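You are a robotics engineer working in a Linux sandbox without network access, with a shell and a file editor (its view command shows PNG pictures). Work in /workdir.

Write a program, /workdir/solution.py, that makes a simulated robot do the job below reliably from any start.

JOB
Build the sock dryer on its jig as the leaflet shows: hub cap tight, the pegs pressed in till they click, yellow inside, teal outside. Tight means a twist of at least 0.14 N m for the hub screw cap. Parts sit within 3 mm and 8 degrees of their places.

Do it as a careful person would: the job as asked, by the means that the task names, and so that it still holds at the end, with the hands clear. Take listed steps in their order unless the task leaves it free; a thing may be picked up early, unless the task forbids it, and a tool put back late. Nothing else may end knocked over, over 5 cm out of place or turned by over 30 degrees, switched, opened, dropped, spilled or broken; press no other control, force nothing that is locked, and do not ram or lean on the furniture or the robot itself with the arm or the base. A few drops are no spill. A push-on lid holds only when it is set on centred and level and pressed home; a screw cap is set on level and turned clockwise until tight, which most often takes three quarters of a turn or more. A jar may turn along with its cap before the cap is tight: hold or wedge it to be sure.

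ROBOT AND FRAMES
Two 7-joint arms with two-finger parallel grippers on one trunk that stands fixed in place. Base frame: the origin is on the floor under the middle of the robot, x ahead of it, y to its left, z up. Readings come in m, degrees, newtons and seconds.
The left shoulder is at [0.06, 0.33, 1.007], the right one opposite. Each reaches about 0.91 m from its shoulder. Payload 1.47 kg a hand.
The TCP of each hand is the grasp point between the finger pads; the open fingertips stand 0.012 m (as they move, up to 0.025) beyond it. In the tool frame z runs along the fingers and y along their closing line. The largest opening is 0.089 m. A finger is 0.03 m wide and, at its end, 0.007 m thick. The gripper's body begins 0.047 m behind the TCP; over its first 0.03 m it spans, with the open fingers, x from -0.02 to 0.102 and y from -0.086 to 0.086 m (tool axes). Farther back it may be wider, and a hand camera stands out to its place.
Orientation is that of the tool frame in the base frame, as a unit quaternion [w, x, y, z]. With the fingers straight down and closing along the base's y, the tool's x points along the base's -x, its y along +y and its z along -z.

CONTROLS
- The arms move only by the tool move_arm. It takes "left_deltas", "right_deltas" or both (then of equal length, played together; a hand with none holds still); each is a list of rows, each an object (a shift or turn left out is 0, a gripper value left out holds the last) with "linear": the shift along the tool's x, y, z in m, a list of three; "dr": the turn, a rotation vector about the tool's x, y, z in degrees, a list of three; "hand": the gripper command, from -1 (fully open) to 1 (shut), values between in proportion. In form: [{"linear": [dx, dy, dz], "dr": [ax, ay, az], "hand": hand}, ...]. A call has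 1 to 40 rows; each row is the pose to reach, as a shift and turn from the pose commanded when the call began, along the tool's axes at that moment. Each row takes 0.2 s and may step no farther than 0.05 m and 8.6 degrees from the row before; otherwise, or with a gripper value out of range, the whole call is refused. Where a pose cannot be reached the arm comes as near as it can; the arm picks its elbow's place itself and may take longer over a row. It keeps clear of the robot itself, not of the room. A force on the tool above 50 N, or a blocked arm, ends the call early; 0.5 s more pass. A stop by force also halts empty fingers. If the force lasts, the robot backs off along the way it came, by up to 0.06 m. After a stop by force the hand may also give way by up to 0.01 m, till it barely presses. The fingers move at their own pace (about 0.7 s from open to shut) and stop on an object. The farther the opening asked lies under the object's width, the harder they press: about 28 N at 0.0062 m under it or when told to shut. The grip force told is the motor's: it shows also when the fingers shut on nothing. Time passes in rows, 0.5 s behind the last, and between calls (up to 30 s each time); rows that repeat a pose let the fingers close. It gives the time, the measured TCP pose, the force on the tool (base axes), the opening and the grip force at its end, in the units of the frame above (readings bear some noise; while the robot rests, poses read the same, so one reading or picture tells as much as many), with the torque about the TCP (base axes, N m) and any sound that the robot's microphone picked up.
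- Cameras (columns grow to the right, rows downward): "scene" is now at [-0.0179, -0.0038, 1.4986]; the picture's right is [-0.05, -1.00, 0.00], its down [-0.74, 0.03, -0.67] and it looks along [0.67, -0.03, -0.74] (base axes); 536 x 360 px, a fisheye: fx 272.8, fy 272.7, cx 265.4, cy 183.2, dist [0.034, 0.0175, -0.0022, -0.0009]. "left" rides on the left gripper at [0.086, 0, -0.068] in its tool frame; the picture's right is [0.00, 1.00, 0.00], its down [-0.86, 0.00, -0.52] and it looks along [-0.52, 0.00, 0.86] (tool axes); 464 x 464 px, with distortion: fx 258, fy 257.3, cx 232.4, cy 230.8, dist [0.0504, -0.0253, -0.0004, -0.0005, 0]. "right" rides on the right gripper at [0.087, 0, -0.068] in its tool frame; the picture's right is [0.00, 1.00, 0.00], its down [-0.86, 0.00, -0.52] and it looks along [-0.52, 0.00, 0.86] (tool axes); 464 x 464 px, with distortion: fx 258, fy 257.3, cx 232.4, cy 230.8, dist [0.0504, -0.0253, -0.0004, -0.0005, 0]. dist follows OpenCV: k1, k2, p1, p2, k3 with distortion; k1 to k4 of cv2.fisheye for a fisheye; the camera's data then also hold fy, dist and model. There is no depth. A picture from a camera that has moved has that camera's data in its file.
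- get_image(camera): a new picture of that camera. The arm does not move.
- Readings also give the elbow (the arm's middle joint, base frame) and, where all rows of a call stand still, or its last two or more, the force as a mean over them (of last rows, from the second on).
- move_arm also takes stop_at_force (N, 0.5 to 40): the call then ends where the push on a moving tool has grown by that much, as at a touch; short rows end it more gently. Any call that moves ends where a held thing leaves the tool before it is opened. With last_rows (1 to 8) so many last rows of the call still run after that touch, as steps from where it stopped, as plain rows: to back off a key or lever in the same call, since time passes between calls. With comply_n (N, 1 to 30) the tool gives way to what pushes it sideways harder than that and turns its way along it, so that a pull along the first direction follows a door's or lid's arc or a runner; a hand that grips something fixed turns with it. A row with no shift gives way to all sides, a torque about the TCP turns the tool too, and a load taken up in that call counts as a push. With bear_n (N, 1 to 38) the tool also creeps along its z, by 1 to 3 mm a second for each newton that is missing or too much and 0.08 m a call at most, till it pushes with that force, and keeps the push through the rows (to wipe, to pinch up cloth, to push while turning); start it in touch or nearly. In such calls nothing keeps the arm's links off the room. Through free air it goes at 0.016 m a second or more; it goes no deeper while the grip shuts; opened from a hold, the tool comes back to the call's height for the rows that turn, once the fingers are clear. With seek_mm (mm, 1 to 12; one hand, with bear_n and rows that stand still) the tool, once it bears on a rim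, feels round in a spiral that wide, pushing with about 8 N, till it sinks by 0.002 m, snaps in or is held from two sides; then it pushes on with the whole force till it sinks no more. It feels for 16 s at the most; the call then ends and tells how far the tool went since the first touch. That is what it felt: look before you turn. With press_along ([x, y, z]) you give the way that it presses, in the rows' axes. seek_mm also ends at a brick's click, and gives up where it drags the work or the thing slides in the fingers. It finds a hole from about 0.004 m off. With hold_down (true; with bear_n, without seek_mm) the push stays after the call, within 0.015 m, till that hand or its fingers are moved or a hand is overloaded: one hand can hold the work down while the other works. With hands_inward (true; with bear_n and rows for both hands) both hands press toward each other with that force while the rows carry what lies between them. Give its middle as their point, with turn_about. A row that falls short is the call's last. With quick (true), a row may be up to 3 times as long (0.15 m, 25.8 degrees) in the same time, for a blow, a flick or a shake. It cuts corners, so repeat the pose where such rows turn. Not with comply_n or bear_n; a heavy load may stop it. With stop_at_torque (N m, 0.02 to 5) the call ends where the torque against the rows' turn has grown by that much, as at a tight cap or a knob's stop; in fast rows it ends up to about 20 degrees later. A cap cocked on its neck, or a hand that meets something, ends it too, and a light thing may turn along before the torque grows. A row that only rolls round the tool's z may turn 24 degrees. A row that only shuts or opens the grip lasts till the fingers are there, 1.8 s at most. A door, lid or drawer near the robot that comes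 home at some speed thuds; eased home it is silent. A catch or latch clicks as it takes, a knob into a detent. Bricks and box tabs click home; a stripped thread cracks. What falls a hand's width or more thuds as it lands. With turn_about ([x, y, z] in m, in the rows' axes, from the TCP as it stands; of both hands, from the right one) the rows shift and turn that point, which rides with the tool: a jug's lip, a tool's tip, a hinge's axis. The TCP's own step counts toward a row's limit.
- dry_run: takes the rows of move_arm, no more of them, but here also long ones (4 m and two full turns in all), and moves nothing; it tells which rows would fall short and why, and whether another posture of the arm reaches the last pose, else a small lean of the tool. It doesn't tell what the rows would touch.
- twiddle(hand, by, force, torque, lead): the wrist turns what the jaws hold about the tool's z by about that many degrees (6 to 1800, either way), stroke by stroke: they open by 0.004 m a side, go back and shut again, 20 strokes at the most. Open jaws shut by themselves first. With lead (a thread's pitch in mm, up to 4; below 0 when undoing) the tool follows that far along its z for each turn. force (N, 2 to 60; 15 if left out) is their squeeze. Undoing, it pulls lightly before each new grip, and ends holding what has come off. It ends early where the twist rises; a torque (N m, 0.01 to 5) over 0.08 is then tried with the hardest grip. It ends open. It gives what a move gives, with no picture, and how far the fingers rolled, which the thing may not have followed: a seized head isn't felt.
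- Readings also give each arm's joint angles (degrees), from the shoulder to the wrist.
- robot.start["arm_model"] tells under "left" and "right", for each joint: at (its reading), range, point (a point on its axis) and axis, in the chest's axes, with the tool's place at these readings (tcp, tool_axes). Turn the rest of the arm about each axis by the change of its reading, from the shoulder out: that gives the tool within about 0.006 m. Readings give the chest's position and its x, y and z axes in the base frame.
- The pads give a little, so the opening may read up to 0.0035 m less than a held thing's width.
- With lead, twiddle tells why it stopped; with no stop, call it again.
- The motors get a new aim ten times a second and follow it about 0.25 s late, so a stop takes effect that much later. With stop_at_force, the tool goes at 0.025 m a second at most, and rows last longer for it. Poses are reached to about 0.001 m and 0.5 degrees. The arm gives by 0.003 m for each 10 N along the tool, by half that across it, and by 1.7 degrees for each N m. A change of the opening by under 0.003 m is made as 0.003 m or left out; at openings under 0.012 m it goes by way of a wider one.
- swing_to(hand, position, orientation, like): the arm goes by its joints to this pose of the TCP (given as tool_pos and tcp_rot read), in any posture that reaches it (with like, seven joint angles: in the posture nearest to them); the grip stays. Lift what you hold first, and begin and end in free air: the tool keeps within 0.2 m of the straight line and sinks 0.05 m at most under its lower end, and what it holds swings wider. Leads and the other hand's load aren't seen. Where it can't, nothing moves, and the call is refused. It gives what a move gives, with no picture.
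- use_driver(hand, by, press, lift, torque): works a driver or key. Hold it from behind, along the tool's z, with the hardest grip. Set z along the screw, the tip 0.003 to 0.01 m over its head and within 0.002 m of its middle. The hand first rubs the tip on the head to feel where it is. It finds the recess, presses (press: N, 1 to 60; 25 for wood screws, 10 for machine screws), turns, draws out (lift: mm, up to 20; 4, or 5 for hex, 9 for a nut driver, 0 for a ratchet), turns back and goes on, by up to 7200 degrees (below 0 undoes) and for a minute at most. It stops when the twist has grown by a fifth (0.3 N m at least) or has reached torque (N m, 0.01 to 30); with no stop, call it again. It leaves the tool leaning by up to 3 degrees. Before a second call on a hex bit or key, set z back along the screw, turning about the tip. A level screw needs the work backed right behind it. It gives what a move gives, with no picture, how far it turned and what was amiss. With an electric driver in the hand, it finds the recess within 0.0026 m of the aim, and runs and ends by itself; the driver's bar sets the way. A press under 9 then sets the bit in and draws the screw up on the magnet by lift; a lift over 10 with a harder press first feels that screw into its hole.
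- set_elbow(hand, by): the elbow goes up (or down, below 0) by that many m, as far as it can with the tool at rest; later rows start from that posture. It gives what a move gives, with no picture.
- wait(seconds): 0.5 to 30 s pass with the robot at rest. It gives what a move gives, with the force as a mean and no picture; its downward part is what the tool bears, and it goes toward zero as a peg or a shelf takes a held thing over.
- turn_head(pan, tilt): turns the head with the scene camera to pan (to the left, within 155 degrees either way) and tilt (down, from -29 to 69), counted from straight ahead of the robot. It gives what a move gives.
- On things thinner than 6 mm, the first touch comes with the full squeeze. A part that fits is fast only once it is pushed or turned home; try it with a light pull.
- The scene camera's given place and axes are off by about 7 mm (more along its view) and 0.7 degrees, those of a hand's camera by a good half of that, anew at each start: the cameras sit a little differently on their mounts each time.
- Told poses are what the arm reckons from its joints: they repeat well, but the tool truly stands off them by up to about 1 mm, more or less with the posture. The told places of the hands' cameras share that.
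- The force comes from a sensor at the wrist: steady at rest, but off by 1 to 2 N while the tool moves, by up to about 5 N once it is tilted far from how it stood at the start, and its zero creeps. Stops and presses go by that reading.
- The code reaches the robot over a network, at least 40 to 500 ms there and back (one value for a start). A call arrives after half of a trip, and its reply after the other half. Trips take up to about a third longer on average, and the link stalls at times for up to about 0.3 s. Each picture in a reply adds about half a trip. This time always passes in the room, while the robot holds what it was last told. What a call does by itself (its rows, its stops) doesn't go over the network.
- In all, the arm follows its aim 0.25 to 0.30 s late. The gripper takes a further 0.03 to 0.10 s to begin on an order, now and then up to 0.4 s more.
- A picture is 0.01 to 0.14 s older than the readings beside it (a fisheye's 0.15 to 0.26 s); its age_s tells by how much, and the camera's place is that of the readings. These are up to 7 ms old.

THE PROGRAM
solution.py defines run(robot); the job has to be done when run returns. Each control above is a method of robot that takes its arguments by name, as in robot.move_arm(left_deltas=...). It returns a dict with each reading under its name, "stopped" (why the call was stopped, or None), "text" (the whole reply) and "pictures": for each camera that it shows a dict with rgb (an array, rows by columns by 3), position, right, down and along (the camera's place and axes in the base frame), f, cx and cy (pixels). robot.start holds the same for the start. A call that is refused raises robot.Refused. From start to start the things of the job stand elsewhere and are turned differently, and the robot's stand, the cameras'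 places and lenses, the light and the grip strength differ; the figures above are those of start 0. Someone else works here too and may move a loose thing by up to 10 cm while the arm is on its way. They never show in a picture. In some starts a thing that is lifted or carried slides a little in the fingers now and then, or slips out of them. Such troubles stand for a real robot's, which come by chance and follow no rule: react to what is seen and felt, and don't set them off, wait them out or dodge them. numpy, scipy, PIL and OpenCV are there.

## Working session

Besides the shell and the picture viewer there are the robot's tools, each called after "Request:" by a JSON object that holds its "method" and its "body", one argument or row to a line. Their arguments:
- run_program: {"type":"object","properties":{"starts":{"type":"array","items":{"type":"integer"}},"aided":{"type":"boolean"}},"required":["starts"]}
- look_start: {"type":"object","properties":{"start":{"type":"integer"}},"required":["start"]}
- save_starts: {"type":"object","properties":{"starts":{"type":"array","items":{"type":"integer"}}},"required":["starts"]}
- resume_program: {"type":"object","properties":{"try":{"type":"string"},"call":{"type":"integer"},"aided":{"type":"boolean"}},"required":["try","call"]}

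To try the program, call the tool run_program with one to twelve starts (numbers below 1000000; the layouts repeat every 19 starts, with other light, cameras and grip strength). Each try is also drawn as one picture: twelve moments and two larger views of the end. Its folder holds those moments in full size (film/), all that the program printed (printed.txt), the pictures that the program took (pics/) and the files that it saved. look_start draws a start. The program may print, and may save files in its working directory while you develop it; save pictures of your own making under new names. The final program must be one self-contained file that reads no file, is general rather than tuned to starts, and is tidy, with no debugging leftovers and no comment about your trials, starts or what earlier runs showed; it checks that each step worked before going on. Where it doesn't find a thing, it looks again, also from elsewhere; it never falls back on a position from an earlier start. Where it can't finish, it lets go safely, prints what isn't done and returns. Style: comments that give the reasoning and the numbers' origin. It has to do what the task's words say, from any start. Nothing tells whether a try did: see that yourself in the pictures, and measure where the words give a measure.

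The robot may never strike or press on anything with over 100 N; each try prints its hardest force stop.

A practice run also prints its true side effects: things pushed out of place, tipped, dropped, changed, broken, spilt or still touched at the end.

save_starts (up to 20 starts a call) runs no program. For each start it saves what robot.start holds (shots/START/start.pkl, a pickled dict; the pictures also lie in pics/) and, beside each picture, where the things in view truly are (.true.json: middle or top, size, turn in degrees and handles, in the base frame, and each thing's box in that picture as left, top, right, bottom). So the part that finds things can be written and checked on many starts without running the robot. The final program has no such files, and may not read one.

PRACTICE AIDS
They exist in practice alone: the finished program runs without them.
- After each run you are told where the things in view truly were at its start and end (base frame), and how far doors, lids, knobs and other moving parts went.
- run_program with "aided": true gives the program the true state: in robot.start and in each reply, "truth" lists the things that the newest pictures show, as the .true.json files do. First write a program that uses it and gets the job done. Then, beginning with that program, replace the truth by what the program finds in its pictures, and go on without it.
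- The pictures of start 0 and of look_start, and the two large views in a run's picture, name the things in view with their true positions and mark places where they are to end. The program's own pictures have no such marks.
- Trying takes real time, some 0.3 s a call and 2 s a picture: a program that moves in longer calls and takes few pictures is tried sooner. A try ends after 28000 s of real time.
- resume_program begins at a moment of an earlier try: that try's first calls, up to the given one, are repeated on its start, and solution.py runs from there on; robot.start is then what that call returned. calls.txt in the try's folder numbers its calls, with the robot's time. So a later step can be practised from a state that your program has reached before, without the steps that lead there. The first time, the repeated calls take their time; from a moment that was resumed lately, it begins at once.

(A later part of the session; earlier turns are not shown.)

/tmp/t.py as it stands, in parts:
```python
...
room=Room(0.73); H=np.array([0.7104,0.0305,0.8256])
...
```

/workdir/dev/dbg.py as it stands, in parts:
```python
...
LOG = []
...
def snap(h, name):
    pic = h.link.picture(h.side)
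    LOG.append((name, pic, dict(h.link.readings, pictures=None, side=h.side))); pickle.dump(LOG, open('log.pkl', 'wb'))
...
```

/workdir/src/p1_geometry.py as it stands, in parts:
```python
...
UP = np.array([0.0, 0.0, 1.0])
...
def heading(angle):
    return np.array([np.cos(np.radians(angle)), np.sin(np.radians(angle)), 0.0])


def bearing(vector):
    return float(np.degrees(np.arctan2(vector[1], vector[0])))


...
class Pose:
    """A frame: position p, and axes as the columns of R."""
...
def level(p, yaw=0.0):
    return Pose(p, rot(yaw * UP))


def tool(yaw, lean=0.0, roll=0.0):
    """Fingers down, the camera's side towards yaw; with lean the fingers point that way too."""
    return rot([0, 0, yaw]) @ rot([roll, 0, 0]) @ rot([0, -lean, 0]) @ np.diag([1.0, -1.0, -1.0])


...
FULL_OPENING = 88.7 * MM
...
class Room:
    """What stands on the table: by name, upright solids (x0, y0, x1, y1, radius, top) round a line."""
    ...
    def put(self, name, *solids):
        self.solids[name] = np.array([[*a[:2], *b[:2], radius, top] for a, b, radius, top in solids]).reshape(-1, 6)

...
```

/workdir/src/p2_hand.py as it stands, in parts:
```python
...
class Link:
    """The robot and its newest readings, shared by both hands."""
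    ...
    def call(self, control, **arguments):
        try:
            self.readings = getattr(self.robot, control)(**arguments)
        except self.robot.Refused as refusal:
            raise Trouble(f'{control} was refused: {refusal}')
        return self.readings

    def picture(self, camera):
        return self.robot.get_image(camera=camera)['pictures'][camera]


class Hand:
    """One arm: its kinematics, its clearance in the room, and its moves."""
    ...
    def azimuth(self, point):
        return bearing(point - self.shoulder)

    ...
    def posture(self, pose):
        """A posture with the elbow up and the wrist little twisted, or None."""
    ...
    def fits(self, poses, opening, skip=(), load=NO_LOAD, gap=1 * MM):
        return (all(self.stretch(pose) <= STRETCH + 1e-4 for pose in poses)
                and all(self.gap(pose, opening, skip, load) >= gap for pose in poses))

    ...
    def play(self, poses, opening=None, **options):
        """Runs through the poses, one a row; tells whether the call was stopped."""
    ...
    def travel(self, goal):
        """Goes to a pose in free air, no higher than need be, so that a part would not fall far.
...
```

View /tmp/v.png

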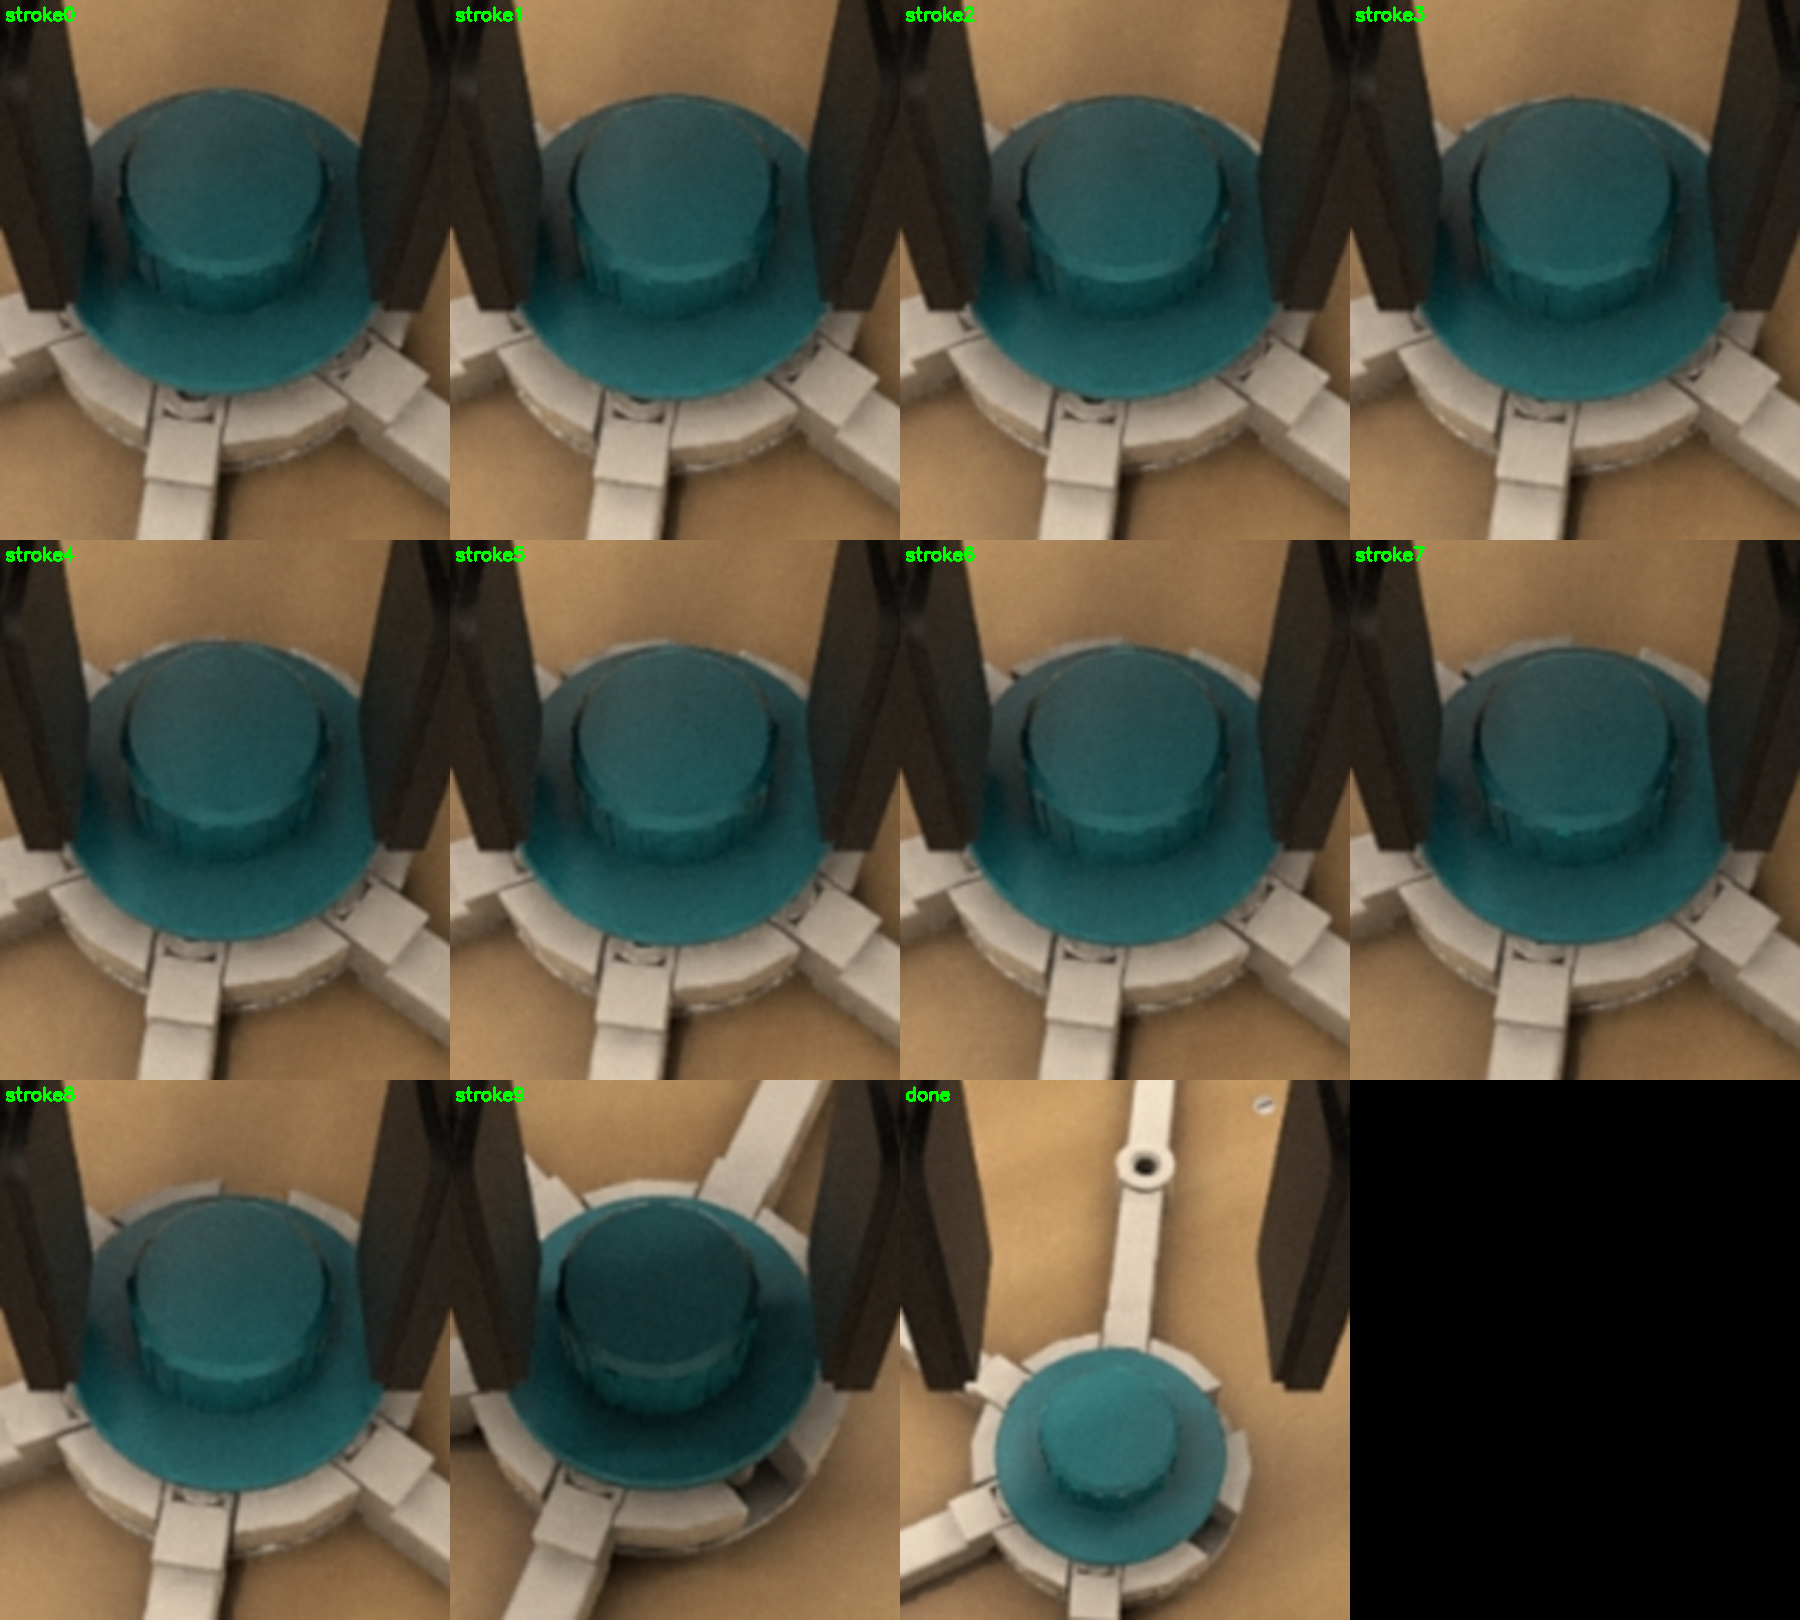

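```bash
cd /workdir
cat > dev/e11.py <<'E'
def run(robot):
    six = robot.start['head pan, tilt'][0] > 35
    W = level([0, 0, 0], 45 if six else 0)
    H = W(np.array([0.7104, 0.0305, 0.8256])); room = Room(0.73); link = Link(robot)
    room.put('all', (H, H, 0.17, 0.84), (W([0.6, -0.27, 0]), W([0.77, -0.27, 0]), 0.07, 0.8), (W([0.93, -0.3, 0]), W([0.93, 0.4, 0]), 0.01, 1.05))
    L, R = Hand(link, 'left', room), Hand(link, 'right', room)
    def park(h, az): h.travel(Pose(h.shoulder + 0.33 * heading(az) + 0.05 * UP, tool(az)))
    park(L, 50); park(R, -50)
    link.call('turn_head', pan=0, tilt=45)
    LOG.append(('scene', link.picture('scene'), dict(link.readings, pictures=None, side='scene')))
    def view(target, dist, yaw, lean):
        Rt = tool(yaw, lean); along = Rt @ [-np.sin(np.radians(31.1)), 0, np.cos(np.radians(31.1))]
        return Pose(target - dist * along - Rt @ [0.0865, 0, -0.0678], Rt)
    for h, sg in ((L, 1), (R, -1)):
        if six and h is R: break
        az = h.azimuth(H); done = []
        for i, (dist, dy, lean) in enumerate([(0.3, 0, 45), (0.17, 0, 31), (0.17, -60, 31), (0.17, -30, 55), (0.17, 30, 55), (0.17, 60, 31), (0.17, 0, 15)]):
            for more in (0, 10, 20, 30):
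                p = view(H, dist, az + dy, lean + more)
                if h.fits([p], FULL_OPENING, gap=0.02) and h.posture(p) is not None:
                    h.travel(p); snap(h, h.side[0] + 'hub%d' % i); done.append((i, more)); break
        out = bearing(H)
        for a in (50, 90, 135):
            T = np.r_[H[:2], 0.73] + 0.28 * heading(out + sg * a)
            for lean in (31, 40, 50, 60):
                p = view(T, 0.32, h.azimuth(T), lean)
                if h.fits([p], FULL_OPENING, gap=0.02) and h.posture(p) is not None:
                    h.travel(p); snap(h, h.side[0] + 'ring%d' % a); done.append((a, lean)); break
        if six:
            for a in (135, 90, 50):
                T = np.r_[H[:2], 0.73] + 0.28 * heading(out - a); h.travel(view(T, 0.32, h.azimuth(T), 31)); snap(h, 'rring%d' % a)
        park(h, az + sg * 60); print(done, link.readings['time_s'])
E
cd src; cat p1_geometry.py p2_hand.py ../dev/dbg.py ../dev/e11.py > ../solution.py
```

```text
(no output)
```

Request:
{"method": "run_program", "body": {
  "starts": [21,24,25,28,33,36]
}}

```text
start 21: the program ran to its end; ended at 62 s after 40 calls; force stops 0; side effects: none; picture: runs/012_start21/film.png
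truly, at the start (base frame, m): sock dryer arm middle [0.505, 0.311, 0.739], turned 87.0 degrees; sock dryer arm middle [0.603, 0.309, 0.739], turned 93.0 degrees; sock dryer arm middle [0.652, 0.323, 0.739], turned 101.0 degrees; sock dryer arm middle [0.721, 0.262, 0.739], turned 79.0 degrees; sock dryer arm middle [0.776, 0.325, 0.739], turned 85.0 degrees; sock dryer arm middle [0.871, 0.315, 0.739], turned 52.0 degrees; yellow sock peg middle [0.604, -0.228, 0.767], turned 0.0 degrees; teal sock peg middle [0.712, -0.228, 0.767], turned 0.0 degrees; yellow sock peg middle [0.604, -0.27, 0.767], turned 0.0 degrees; teal sock peg middle [0.712, -0.27, 0.767], turned 0.0 degrees; yellow sock peg middle [0.604, -0.312, 0.767], turned 0.0 degrees; teal sock peg middle [0.712, -0.312, 0.767], turned 0.0 degrees; yellow sock peg middle [0.658, -0.228, 0.767], turned 0.0 degrees; teal sock peg middle [0.766, -0.228, 0.767], turned 0.0 degrees; yellow sock peg middle [0.658, -0.27, 0.767], turned 0.0 degrees; teal sock peg middle [0.766, -0.27, 0.767], turned 0.0 degrees
truly, at the end (base frame, m): sock dryer arm middle [0.505, 0.311, 0.739], turned 87.0 degrees; sock dryer arm middle [0.603, 0.309, 0.739], turned 93.0 degrees; sock dryer arm middle [0.652, 0.323, 0.739], turned 101.0 degrees; sock dryer arm middle [0.721, 0.262, 0.739], turned 79.0 degrees; sock dryer arm middle [0.776, 0.325, 0.739], turned 85.0 degrees; sock dryer arm middle [0.871, 0.315, 0.739], turned 52.0 degrees; yellow sock peg middle [0.604, -0.228, 0.767], turned 0.0 degrees; teal sock peg middle [0.712, -0.228, 0.767], turned 0.0 degrees; yellow sock peg middle [0.604, -0.27, 0.767], turned 0.0 degrees; teal sock peg middle [0.712, -0.27, 0.767], turned 0.0 degrees; yellow sock peg middle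 [0.604, -0.312, 0.767], turned 0.0 degrees; teal sock peg middle [0.712, -0.312, 0.767], turned 0.0 degrees; yellow sock peg middle [0.658, -0.228, 0.767], turned 0.0 degrees; yellow sock peg middle [0.658, -0.27, 0.767], turned 0.0 degrees; teal sock peg middle [0.766, -0.27, 0.767], turned 0.0 degrees; yellow sock peg middle [0.658, -0.312, 0.767], turned 0.0 degrees
[(0, 0), (1, 0), (2, 0), (5, 0), (6, 0), (50, 40), (90, 31), (135, 31)] 35.2
[(0, 0), (1, 0), (2, 0), (5, 0), (6, 0), (50, 40), (90, 31), (135, 31)] 61.7

start 24: the program ran to its end; ended at 72 s after 40 calls; force stops 0; side effects: none; picture: runs/012_start24/film.png
truly, at the start (base frame, m): sock dryer arm middle [0.555, 0.293, 0.739], turned 78.0 degrees; sock dryer arm middle [0.615, 0.304, 0.739], turned 92.0 degrees; sock dryer arm middle [0.669, 0.33, 0.739], turned 93.0 degrees; sock dryer arm middle [0.726, 0.351, 0.739], turned 96.0 degrees; sock dryer arm middle [0.78, 0.338, 0.739], turned 94.0 degrees; sock dryer arm middle [0.873, 0.25, 0.739], turned 116.0 degrees; yellow sock peg middle [0.604, -0.228, 0.767], turned 0.0 degrees; teal sock peg middle [0.712, -0.228, 0.767], turned 0.0 degrees; yellow sock peg middle [0.604, -0.27, 0.767], turned 0.0 degrees; teal sock peg middle [0.712, -0.27, 0.767], turned 0.0 degrees; yellow sock peg middle [0.604, -0.312, 0.767], turned 0.0 degrees; teal sock peg middle [0.712, -0.312, 0.767], turned 0.0 degrees; yellow sock peg middle [0.658, -0.228, 0.767], turned 0.0 degrees; teal sock peg middle [0.766, -0.228, 0.767], turned 0.0 degrees; yellow sock peg middle [0.658, -0.27, 0.767], turned 0.0 degrees; teal sock peg middle [0.766, -0.27, 0.767], turned 0.0 degrees
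truly, at the end (base frame, m): sock dryer arm middle [0.555, 0.293, 0.739], turned 78.0 degrees; sock dryer arm middle [0.615, 0.304, 0.739], turned 92.0 degrees; sock dryer arm middle [0.669, 0.33, 0.739], turned 93.0 degrees; sock dryer arm middle [0.726, 0.351, 0.739], turned 96.0 degrees; sock dryer arm middle [0.78, 0.338, 0.739], turned 94.0 degrees; sock dryer arm middle [0.873, 0.25, 0.739], turned 116.0 degrees; yellow sock peg middle [0.604, -0.228, 0.767], turned 0.0 degrees; yellow sock peg middle [0.604, -0.27, 0.767], turned 0.0 degrees; yellow sock peg middle [0.604, -0.312, 0.767], turned 0.0 degrees; teal sock peg middle [0.712, -0.312, 0.767], turned 0.0 degrees; yellow sock peg middle [0.658, -0.228, 0.767], turned 0.0 degrees; yellow sock peg middle [0.658, -0.27, 0.767], turned 0.0 degrees; yellow sock peg middle [0.658, -0.312, 0.767], turned 0.0 degrees; teal sock peg middle [0.766, -0.312, 0.767], turned 0.0 degrees
[(0, 0), (1, 0), (2, 0), (5, 0), (6, 0), (50, 40), (90, 31), (135, 31)] 41.0
[(0, 0), (1, 0), (2, 0), (5, 0), (6, 0), (50, 40), (90, 31), (135, 31)] 71.7

start 25: the program ran to its end; ended at 56 s after 40 calls; force stops 0; side effects: none; picture: runs/012_start25/film.png
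truly, at the start (base frame, m): sock dryer arm middle [0.174, 0.586, 0.739], turned 114.0 degrees; sock dryer arm middle [0.232, 0.65, 0.739], turned 136.0 degrees; sock dryer arm middle [0.286, 0.663, 0.739], turned 130.0 degrees; sock dryer arm middle [0.267, 0.752, 0.739], turned 135.0 degrees; sock dryer arm middle [0.364, 0.722, 0.739], turned 140.0 degrees; sock dryer arm middle [0.475, 0.791, 0.739], turned 139.0 degrees; yellow sock peg middle [0.588, 0.266, 0.767], turned 45.0 degrees; teal sock peg middle [0.665, 0.343, 0.767], turned 45.0 degrees; yellow sock peg middle [0.618, 0.236, 0.767], turned 45.0 degrees; teal sock peg middle [0.694, 0.313, 0.767], turned 45.0 degrees; yellow sock peg middle [0.648, 0.207, 0.767], turned 45.0 degrees; teal sock peg middle [0.724, 0.283, 0.767], turned 45.0 degrees; yellow sock peg middle [0.626, 0.304, 0.767], turned 45.0 degrees; teal sock peg middle [0.703, 0.381, 0.767], turned 45.0 degrees; yellow sock peg middle [0.656, 0.275, 0.767], turned 45.0 degrees; teal sock peg middle [0.732, 0.351, 0.767], turned 45.0 degrees
truly, at the end (base frame, m): sock dryer arm middle [0.174, 0.586, 0.739], turned 114.0 degrees; sock dryer arm middle [0.232, 0.65, 0.739], turned 136.0 degrees; sock dryer arm middle [0.286, 0.663, 0.739], turned 130.0 degrees; sock dryer arm middle [0.267, 0.752, 0.739], turned 135.0 degrees; sock dryer arm middle [0.364, 0.722, 0.739], turned 140.0 degrees; sock dryer arm middle [0.475, 0.791, 0.739], turned 139.0 degrees; yellow sock peg middle [0.588, 0.266, 0.767], turned 45.0 degrees; teal sock peg middle [0.665, 0.343, 0.767], turned 45.0 degrees; yellow sock peg middle [0.618, 0.236, 0.767], turned 45.0 degrees; teal sock peg middle [0.694, 0.313, 0.767], turned 45.0 degrees; yellow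 sock peg middle [0.648, 0.207, 0.767], turned 45.0 degrees; teal sock peg middle [0.724, 0.283, 0.767], turned 45.0 degrees; yellow sock peg middle [0.626, 0.304, 0.767], turned 45.0 degrees; teal sock peg middle [0.703, 0.381, 0.767], turned 45.0 degrees; yellow sock peg middle [0.656, 0.275, 0.767], turned 45.0 degrees; teal sock peg middle [0.732, 0.351, 0.767], turned 45.0 degrees
[(0, 0), (1, 0), (2, 0), (5, 0), (6, 0), (50, 40), (90, 31), (135, 31)] 32.0
[(0, 0), (1, 0), (2, 0), (5, 0), (6, 0), (50, 40), (90, 31), (135, 31)] 55.5

start 28: the program ran to its end; ended at 59 s after 40 calls; force stops 0; side effects: none; picture: runs/012_start28/film.png
truly, at the start (base frame, m): sock dryer arm middle [0.568, 0.225, 0.739], turned 94.0 degrees; sock dryer arm middle [0.61, 0.316, 0.739], turned 92.0 degrees; sock dryer arm middle [0.674, 0.246, 0.739], turned 87.0 degrees; sock dryer arm middle [0.728, 0.359, 0.739], turned 91.0 degrees; sock dryer arm middle [0.771, 0.354, 0.739], turned 88.0 degrees; sock dryer arm middle [0.847, 0.323, 0.739], turned 116.0 degrees; yellow sock peg middle [0.604, -0.228, 0.767], turned 0.0 degrees; teal sock peg middle [0.712, -0.228, 0.767], turned 0.0 degrees; yellow sock peg middle [0.604, -0.27, 0.767], turned 0.0 degrees; teal sock peg middle [0.712, -0.27, 0.767], turned 0.0 degrees; yellow sock peg middle [0.604, -0.312, 0.767], turned 0.0 degrees; teal sock peg middle [0.712, -0.312, 0.767], turned 0.0 degrees; yellow sock peg middle [0.658, -0.228, 0.767], turned 0.0 degrees; teal sock peg middle [0.766, -0.228, 0.767], turned 0.0 degrees; yellow sock peg middle [0.658, -0.27, 0.767], turned 0.0 degrees; teal sock peg middle [0.766, -0.27, 0.767], turned 0.0 degrees
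truly, at the end (base frame, m): sock dryer arm middle [0.568, 0.225, 0.739], turned 94.0 degrees; sock dryer arm middle [0.61, 0.316, 0.739], turned 92.0 degrees; sock dryer arm middle [0.674, 0.246, 0.739], turned 87.0 degrees; sock dryer arm middle [0.728, 0.359, 0.739], turned 91.0 degrees; sock dryer arm middle [0.771, 0.354, 0.739], turned 88.0 degrees; sock dryer arm middle [0.847, 0.323, 0.739], turned 116.0 degrees; yellow sock peg middle [0.604, -0.228, 0.767], turned 0.0 degrees; teal sock peg middle [0.712, -0.228, 0.767], turned 0.0 degrees; yellow sock peg middle [0.604, -0.27, 0.767], turned 0.0 degrees; teal sock peg middle [0.712, -0.27, 0.767], turned 0.0 degrees; yellow sock peg middle [0.604, -0.312, 0.767], turned 0.0 degrees; teal sock peg middle [0.712, -0.312, 0.767], turned 0.0 degrees; teal sock peg middle [0.766, -0.228, 0.767], turned 0.0 degrees; yellow sock peg middle [0.658, -0.27, 0.767], turned 0.0 degrees; teal sock peg middle [0.766, -0.27, 0.767], turned 0.0 degrees; yellow sock peg middle [0.658, -0.312, 0.767], turned 0.0 degrees
[(0, 0), (1, 0), (2, 0), (5, 0), (6, 0), (50, 40), (90, 31), (135, 31)] 34.0
[(0, 0), (1, 0), (2, 0), (5, 0), (6, 0), (50, 40), (90, 31), (135, 31)] 58.9

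start 33: the program ran to its end; ended at 57 s after 40 calls; force stops 0; side effects: none; picture: runs/012_start33/film.png
truly, at the start (base frame, m): sock dryer arm middle [0.546, 0.2, 0.739], turned 97.0 degrees; sock dryer arm middle [0.594, 0.366, 0.739], turned 99.0 degrees; sock dryer arm middle [0.668, 0.281, 0.739], turned 89.0 degrees; sock dryer arm middle [0.714, 0.323, 0.739], turned 90.0 degrees; sock dryer arm middle [0.779, 0.266, 0.739], turned 86.0 degrees; sock dryer arm middle [0.855, 0.29, 0.739], turned 84.0 degrees; yellow sock peg middle [0.604, -0.228, 0.767], turned 0.0 degrees; teal sock peg middle [0.712, -0.228, 0.767], turned 0.0 degrees; yellow sock peg middle [0.604, -0.27, 0.767], turned 0.0 degrees; teal sock peg middle [0.712, -0.27, 0.767], turned 0.0 degrees; yellow sock peg middle [0.604, -0.312, 0.767], turned 0.0 degrees; teal sock peg middle [0.712, -0.312, 0.767], turned 0.0 degrees; yellow sock peg middle [0.658, -0.228, 0.767], turned 0.0 degrees; teal sock peg middle [0.766, -0.228, 0.767], turned 0.0 degrees; yellow sock peg middle [0.658, -0.27, 0.767], turned 0.0 degrees; teal sock peg middle [0.766, -0.27, 0.767], turned 0.0 degrees
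truly, at the end (base frame, m): sock dryer arm middle [0.546, 0.2, 0.739], turned 97.0 degrees; sock dryer arm middle [0.594, 0.366, 0.739], turned 99.0 degrees; sock dryer arm middle [0.668, 0.281, 0.739], turned 89.0 degrees; sock dryer arm middle [0.714, 0.323, 0.739], turned 90.0 degrees; sock dryer arm middle [0.779, 0.266, 0.739], turned 86.0 degrees; sock dryer arm middle [0.855, 0.29, 0.739], turned 84.0 degrees; yellow sock peg middle [0.604, -0.228, 0.767], turned 0.0 degrees; teal sock peg middle [0.712, -0.228, 0.767], turned 0.0 degrees; yellow sock peg middle [0.604, -0.27, 0.767], turned 0.0 degrees; teal sock peg middle [0.712, -0.27, 0.767], turned 0.0 degrees; yellow sock peg middle [0.604, -0.312, 0.767], turned 0.0 degrees; teal sock peg middle [0.712, -0.312, 0.767], turned 0.0 degrees; teal sock peg middle [0.766, -0.228, 0.767], turned 0.0 degrees; yellow sock peg middle [0.658, -0.27, 0.767], turned 0.0 degrees; teal sock peg middle [0.766, -0.27, 0.767], turned 0.0 degrees; yellow sock peg middle [0.658, -0.312, 0.767], turned 0.0 degrees
[(0, 0), (1, 0), (2, 0), (5, 0), (6, 0), (50, 40), (90, 31), (135, 31)] 32.0
[(0, 0), (1, 0), (2, 0), (5, 0), (6, 0), (50, 40), (90, 31), (135, 31)] 57.0

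start 36: the program ran to its end; ended at 58 s after 40 calls; force stops 0; side effects: none; picture: runs/012_start36/film.png
truly, at the start (base frame, m): sock dryer arm middle [0.524, 0.334, 0.739], turned 94.0 degrees; sock dryer arm middle [0.587, 0.327, 0.739], turned 94.0 degrees; sock dryer arm middle [0.665, 0.291, 0.739], turned 97.0 degrees; sock dryer arm middle [0.721, 0.339, 0.739], turned 82.0 degrees; sock dryer arm middle [0.786, 0.304, 0.739], turned 90.0 degrees; sock dryer arm middle [0.876, 0.301, 0.739], turned 67.0 degrees; yellow sock peg middle [0.604, -0.228, 0.767], turned 0.0 degrees; teal sock peg middle [0.712, -0.228, 0.767], turned 0.0 degrees; yellow sock peg middle [0.604, -0.27, 0.767], turned 0.0 degrees; teal sock peg middle [0.712, -0.27, 0.767], turned 0.0 degrees; yellow sock peg middle [0.604, -0.312, 0.767], turned 0.0 degrees; teal sock peg middle [0.712, -0.312, 0.767], turned 0.0 degrees; yellow sock peg middle [0.658, -0.228, 0.767], turned 0.0 degrees; teal sock peg middle [0.766, -0.228, 0.767], turned 0.0 degrees; yellow sock peg middle [0.658, -0.27, 0.767], turned 0.0 degrees; teal sock peg middle [0.766, -0.27, 0.767], turned 0.0 degrees
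truly, at the end (base frame, m): sock dryer arm middle [0.524, 0.334, 0.739], turned 94.0 degrees; sock dryer arm middle [0.587, 0.327, 0.739], turned 94.0 degrees; sock dryer arm middle [0.665, 0.291, 0.739], turned 97.0 degrees; sock dryer arm middle [0.721, 0.339, 0.739], turned 82.0 degrees; sock dryer arm middle [0.786, 0.304, 0.739], turned 90.0 degrees; sock dryer arm middle [0.876, 0.301, 0.739], turned 67.0 degrees; yellow sock peg middle [0.604, -0.228, 0.767], turned 0.0 degrees; teal sock peg middle [0.712, -0.228, 0.767], turned 0.0 degrees; yellow sock peg middle [0.604, -0.27, 0.767], turned 0.0 degrees; teal sock peg middle [0.712, -0.27, 0.767], turned 0.0 degrees; yellow sock peg middle [0.604, -0.312, 0.767], turned 0.0 degrees; teal sock peg middle [0.712, -0.312, 0.767], turned 0.0 degrees; yellow sock peg middle [0.658, -0.228, 0.767], turned 0.0 degrees; teal sock peg middle [0.766, -0.228, 0.767], turned 0.0 degrees; yellow sock peg middle [0.658, -0.27, 0.767], turned 0.0 degrees; yellow sock peg middle [0.658, -0.312, 0.767], turned 0.0 degrees
[(0, 0), (1, 0), (2, 0), (5, 0), (6, 0), (50, 40), (90, 31), (135, 31)] 34.5
[(0, 0), (1, 0), (2, 0), (5, 0), (6, 0), (50, 40), (90, 31), (135, 31)] 58.2
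```

```bash
cd /workdir && ls -la . src dev runs shots | head -150
```

```text
.:
total 60
drwxr-xr-x  8 agent agent  4096 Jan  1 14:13 .
drwxr-xr-x 22 root  root   4096 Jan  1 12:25 ..
drwxr-xr-x  2 agent agent  4096 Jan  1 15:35 dev
drwxr-xr-x  2 agent agent  4096 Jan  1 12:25 pics
drwxr-xr-x 18 agent agent  4096 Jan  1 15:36 runs
drwxr-xr-x 21 agent agent  4096 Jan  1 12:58 shots
-rw-r--r--  1 agent agent 23250 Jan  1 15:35 solution.py
drwxr-xr-x  2 agent agent  4096 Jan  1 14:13 src
drwxr-xr-x  3 agent agent  4096 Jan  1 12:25 start0

dev:
total 120
drwxr-xr-x 2 agent agent 4096 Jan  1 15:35 .
drwxr-xr-x 8 agent agent 4096 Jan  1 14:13 ..
-rw-r--r-- 1 agent agent 6859 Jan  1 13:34 base.py
-rw-r--r-- 1 agent agent  645 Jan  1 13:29 crop.py
-rw-r--r-- 1 agent agent 1351 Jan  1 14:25 dbg.py
-rw-r--r-- 1 agent agent  757 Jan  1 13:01 e1.py
-rw-r--r-- 1 agent agent  786 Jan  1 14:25 e10.py
-rw-r--r-- 1 agent agent 2076 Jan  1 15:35 e11.py
-rw-r--r-- 1 agent agent 1317 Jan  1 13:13 e2.py
-rw-r--r-- 1 agent agent 1872 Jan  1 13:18 e3.py
-rw-r--r-- 1 agent agent 2265 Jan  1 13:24 e4.py
-rw-r--r-- 1 agent agent 1382 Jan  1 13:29 e5.py
-rw-r--r-- 1 agent agent 2725 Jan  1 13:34 e6.py
-rw-r--r-- 1 agent agent  771 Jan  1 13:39 e7.py
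-rw-r--r-- 1 agent agent 1074 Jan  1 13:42 e8.py
-rw-r--r-- 1 agent agent 2377 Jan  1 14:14 e9.py
-rw-r--r-- 1 agent agent 1633 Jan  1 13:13 geo.py
-rw-r--r-- 1 agent agent 1331 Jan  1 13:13 kin.py
-rw-r--r-- 1 agent agent  981 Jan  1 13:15 m1.py
-rw-r--r-- 1 agent agent 1668 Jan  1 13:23 m2.py
-rw-r--r-- 1 agent agent  950 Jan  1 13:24 m3.py
-rw-r--r-- 1 agent agent 2891 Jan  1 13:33 m4.py
-rw-r--r-- 1 agent agent 1761 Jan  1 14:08 m5.py
-rw-r--r-- 1 agent agent 2555 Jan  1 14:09 m6.py
-rw-r--r-- 1 agent agent  912 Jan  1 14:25 m7.py
-rw-r--r-- 1 agent agent 1015 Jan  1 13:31 reach.py
-rw-r--r-- 1 agent agent  536 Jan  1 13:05 show.py
-rw-r--r-- 1 agent agent 4560 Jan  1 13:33 vis.py

runs:
total 72
drwxr-xr-x 18 agent agent 4096 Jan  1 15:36 .
drwxr-xr-x  8 agent agent 4096 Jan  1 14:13 ..
drwxr-xr-x  4 agent agent 4096 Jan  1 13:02 002_start0
drwxr-xr-x  4 agent agent 4096 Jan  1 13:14 003_start0
drwxr-xr-x  4 agent agent 4096 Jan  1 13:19 004_start0
drwxr-xr-x  4 agent agent 4096 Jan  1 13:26 005_start0
drwxr-xr-x  4 agent agent 4096 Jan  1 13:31 006_start0
drwxr-xr-x  4 agent agent 4096 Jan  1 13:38 007_start0
drwxr-xr-x  4 agent agent 4096 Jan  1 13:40 008_start0
drwxr-xr-x  4 agent agent 4096 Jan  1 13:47 009_start0
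drwxr-xr-x  4 agent agent 4096 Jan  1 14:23 010_start0
drwxr-xr-x  4 agent agent 4096 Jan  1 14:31 011_start0
drwxr-xr-x  4 agent agent 4096 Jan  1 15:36 012_start21
drwxr-xr-x  4 agent agent 4096 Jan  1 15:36 012_start24
drwxr-xr-x  4 agent agent 4096 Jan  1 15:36 012_start25
drwxr-xr-x  4 agent agent 4096 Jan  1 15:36 012_start28
drwxr-xr-x  4 agent agent 4096 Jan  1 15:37 012_start33
drwxr-xr-x  4 agent agent 4096 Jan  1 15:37 012_start36

shots:
total 84
drwxr-xr-x 21 agent agent 4096 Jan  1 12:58 .
drwxr-xr-x  8 agent agent 4096 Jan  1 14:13 ..
drwxr-xr-x  3 agent agent 4096 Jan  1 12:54 0
drwxr-xr-x  3 agent agent 4096 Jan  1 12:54 1
drwxr-xr-x  3 agent agent 4096 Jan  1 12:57 10
drwxr-xr-x  3 agent agent 4096 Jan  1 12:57 11
drwxr-xr-x  3 agent agent 4096 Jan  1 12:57 12
drwxr-xr-x  3 agent agent 4096 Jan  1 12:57 13
drwxr-xr-x  3 agent agent 4096 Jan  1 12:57 14
drwxr-xr-x  3 agent agent 4096 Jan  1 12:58 15
drwxr-xr-x  3 agent agent 4096 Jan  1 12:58 16
drwxr-xr-x  3 agent agent 4096 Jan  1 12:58 17
drwxr-xr-x  3 agent agent 4096 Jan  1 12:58 18
drwxr-xr-x  3 agent agent 4096 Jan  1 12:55 2
drwxr-xr-x  3 agent agent 4096 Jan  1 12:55 3
drwxr-xr-x  3 agent agent 4096 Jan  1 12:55 4
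drwxr-xr-x  3 agent agent 4096 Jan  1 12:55 5
drwxr-xr-x  3 agent agent 4096 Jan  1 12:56 6
drwxr-xr-x  3 agent agent 4096 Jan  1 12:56 7
drwxr-xr-x  3 agent agent 4096 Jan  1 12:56 8
drwxr-xr-x  3 agent agent 4096 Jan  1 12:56 9

src:
total 28
drwxr-xr-x 2 agent agent  4096 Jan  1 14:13 .
drwxr-xr-x 8 agent agent  4096 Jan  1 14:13 ..
-rw-r--r-- 1 agent agent  8160 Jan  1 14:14 p1_geometry.py
-rw-r--r-- 1 agent agent 11663 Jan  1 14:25 p2_hand.py
```

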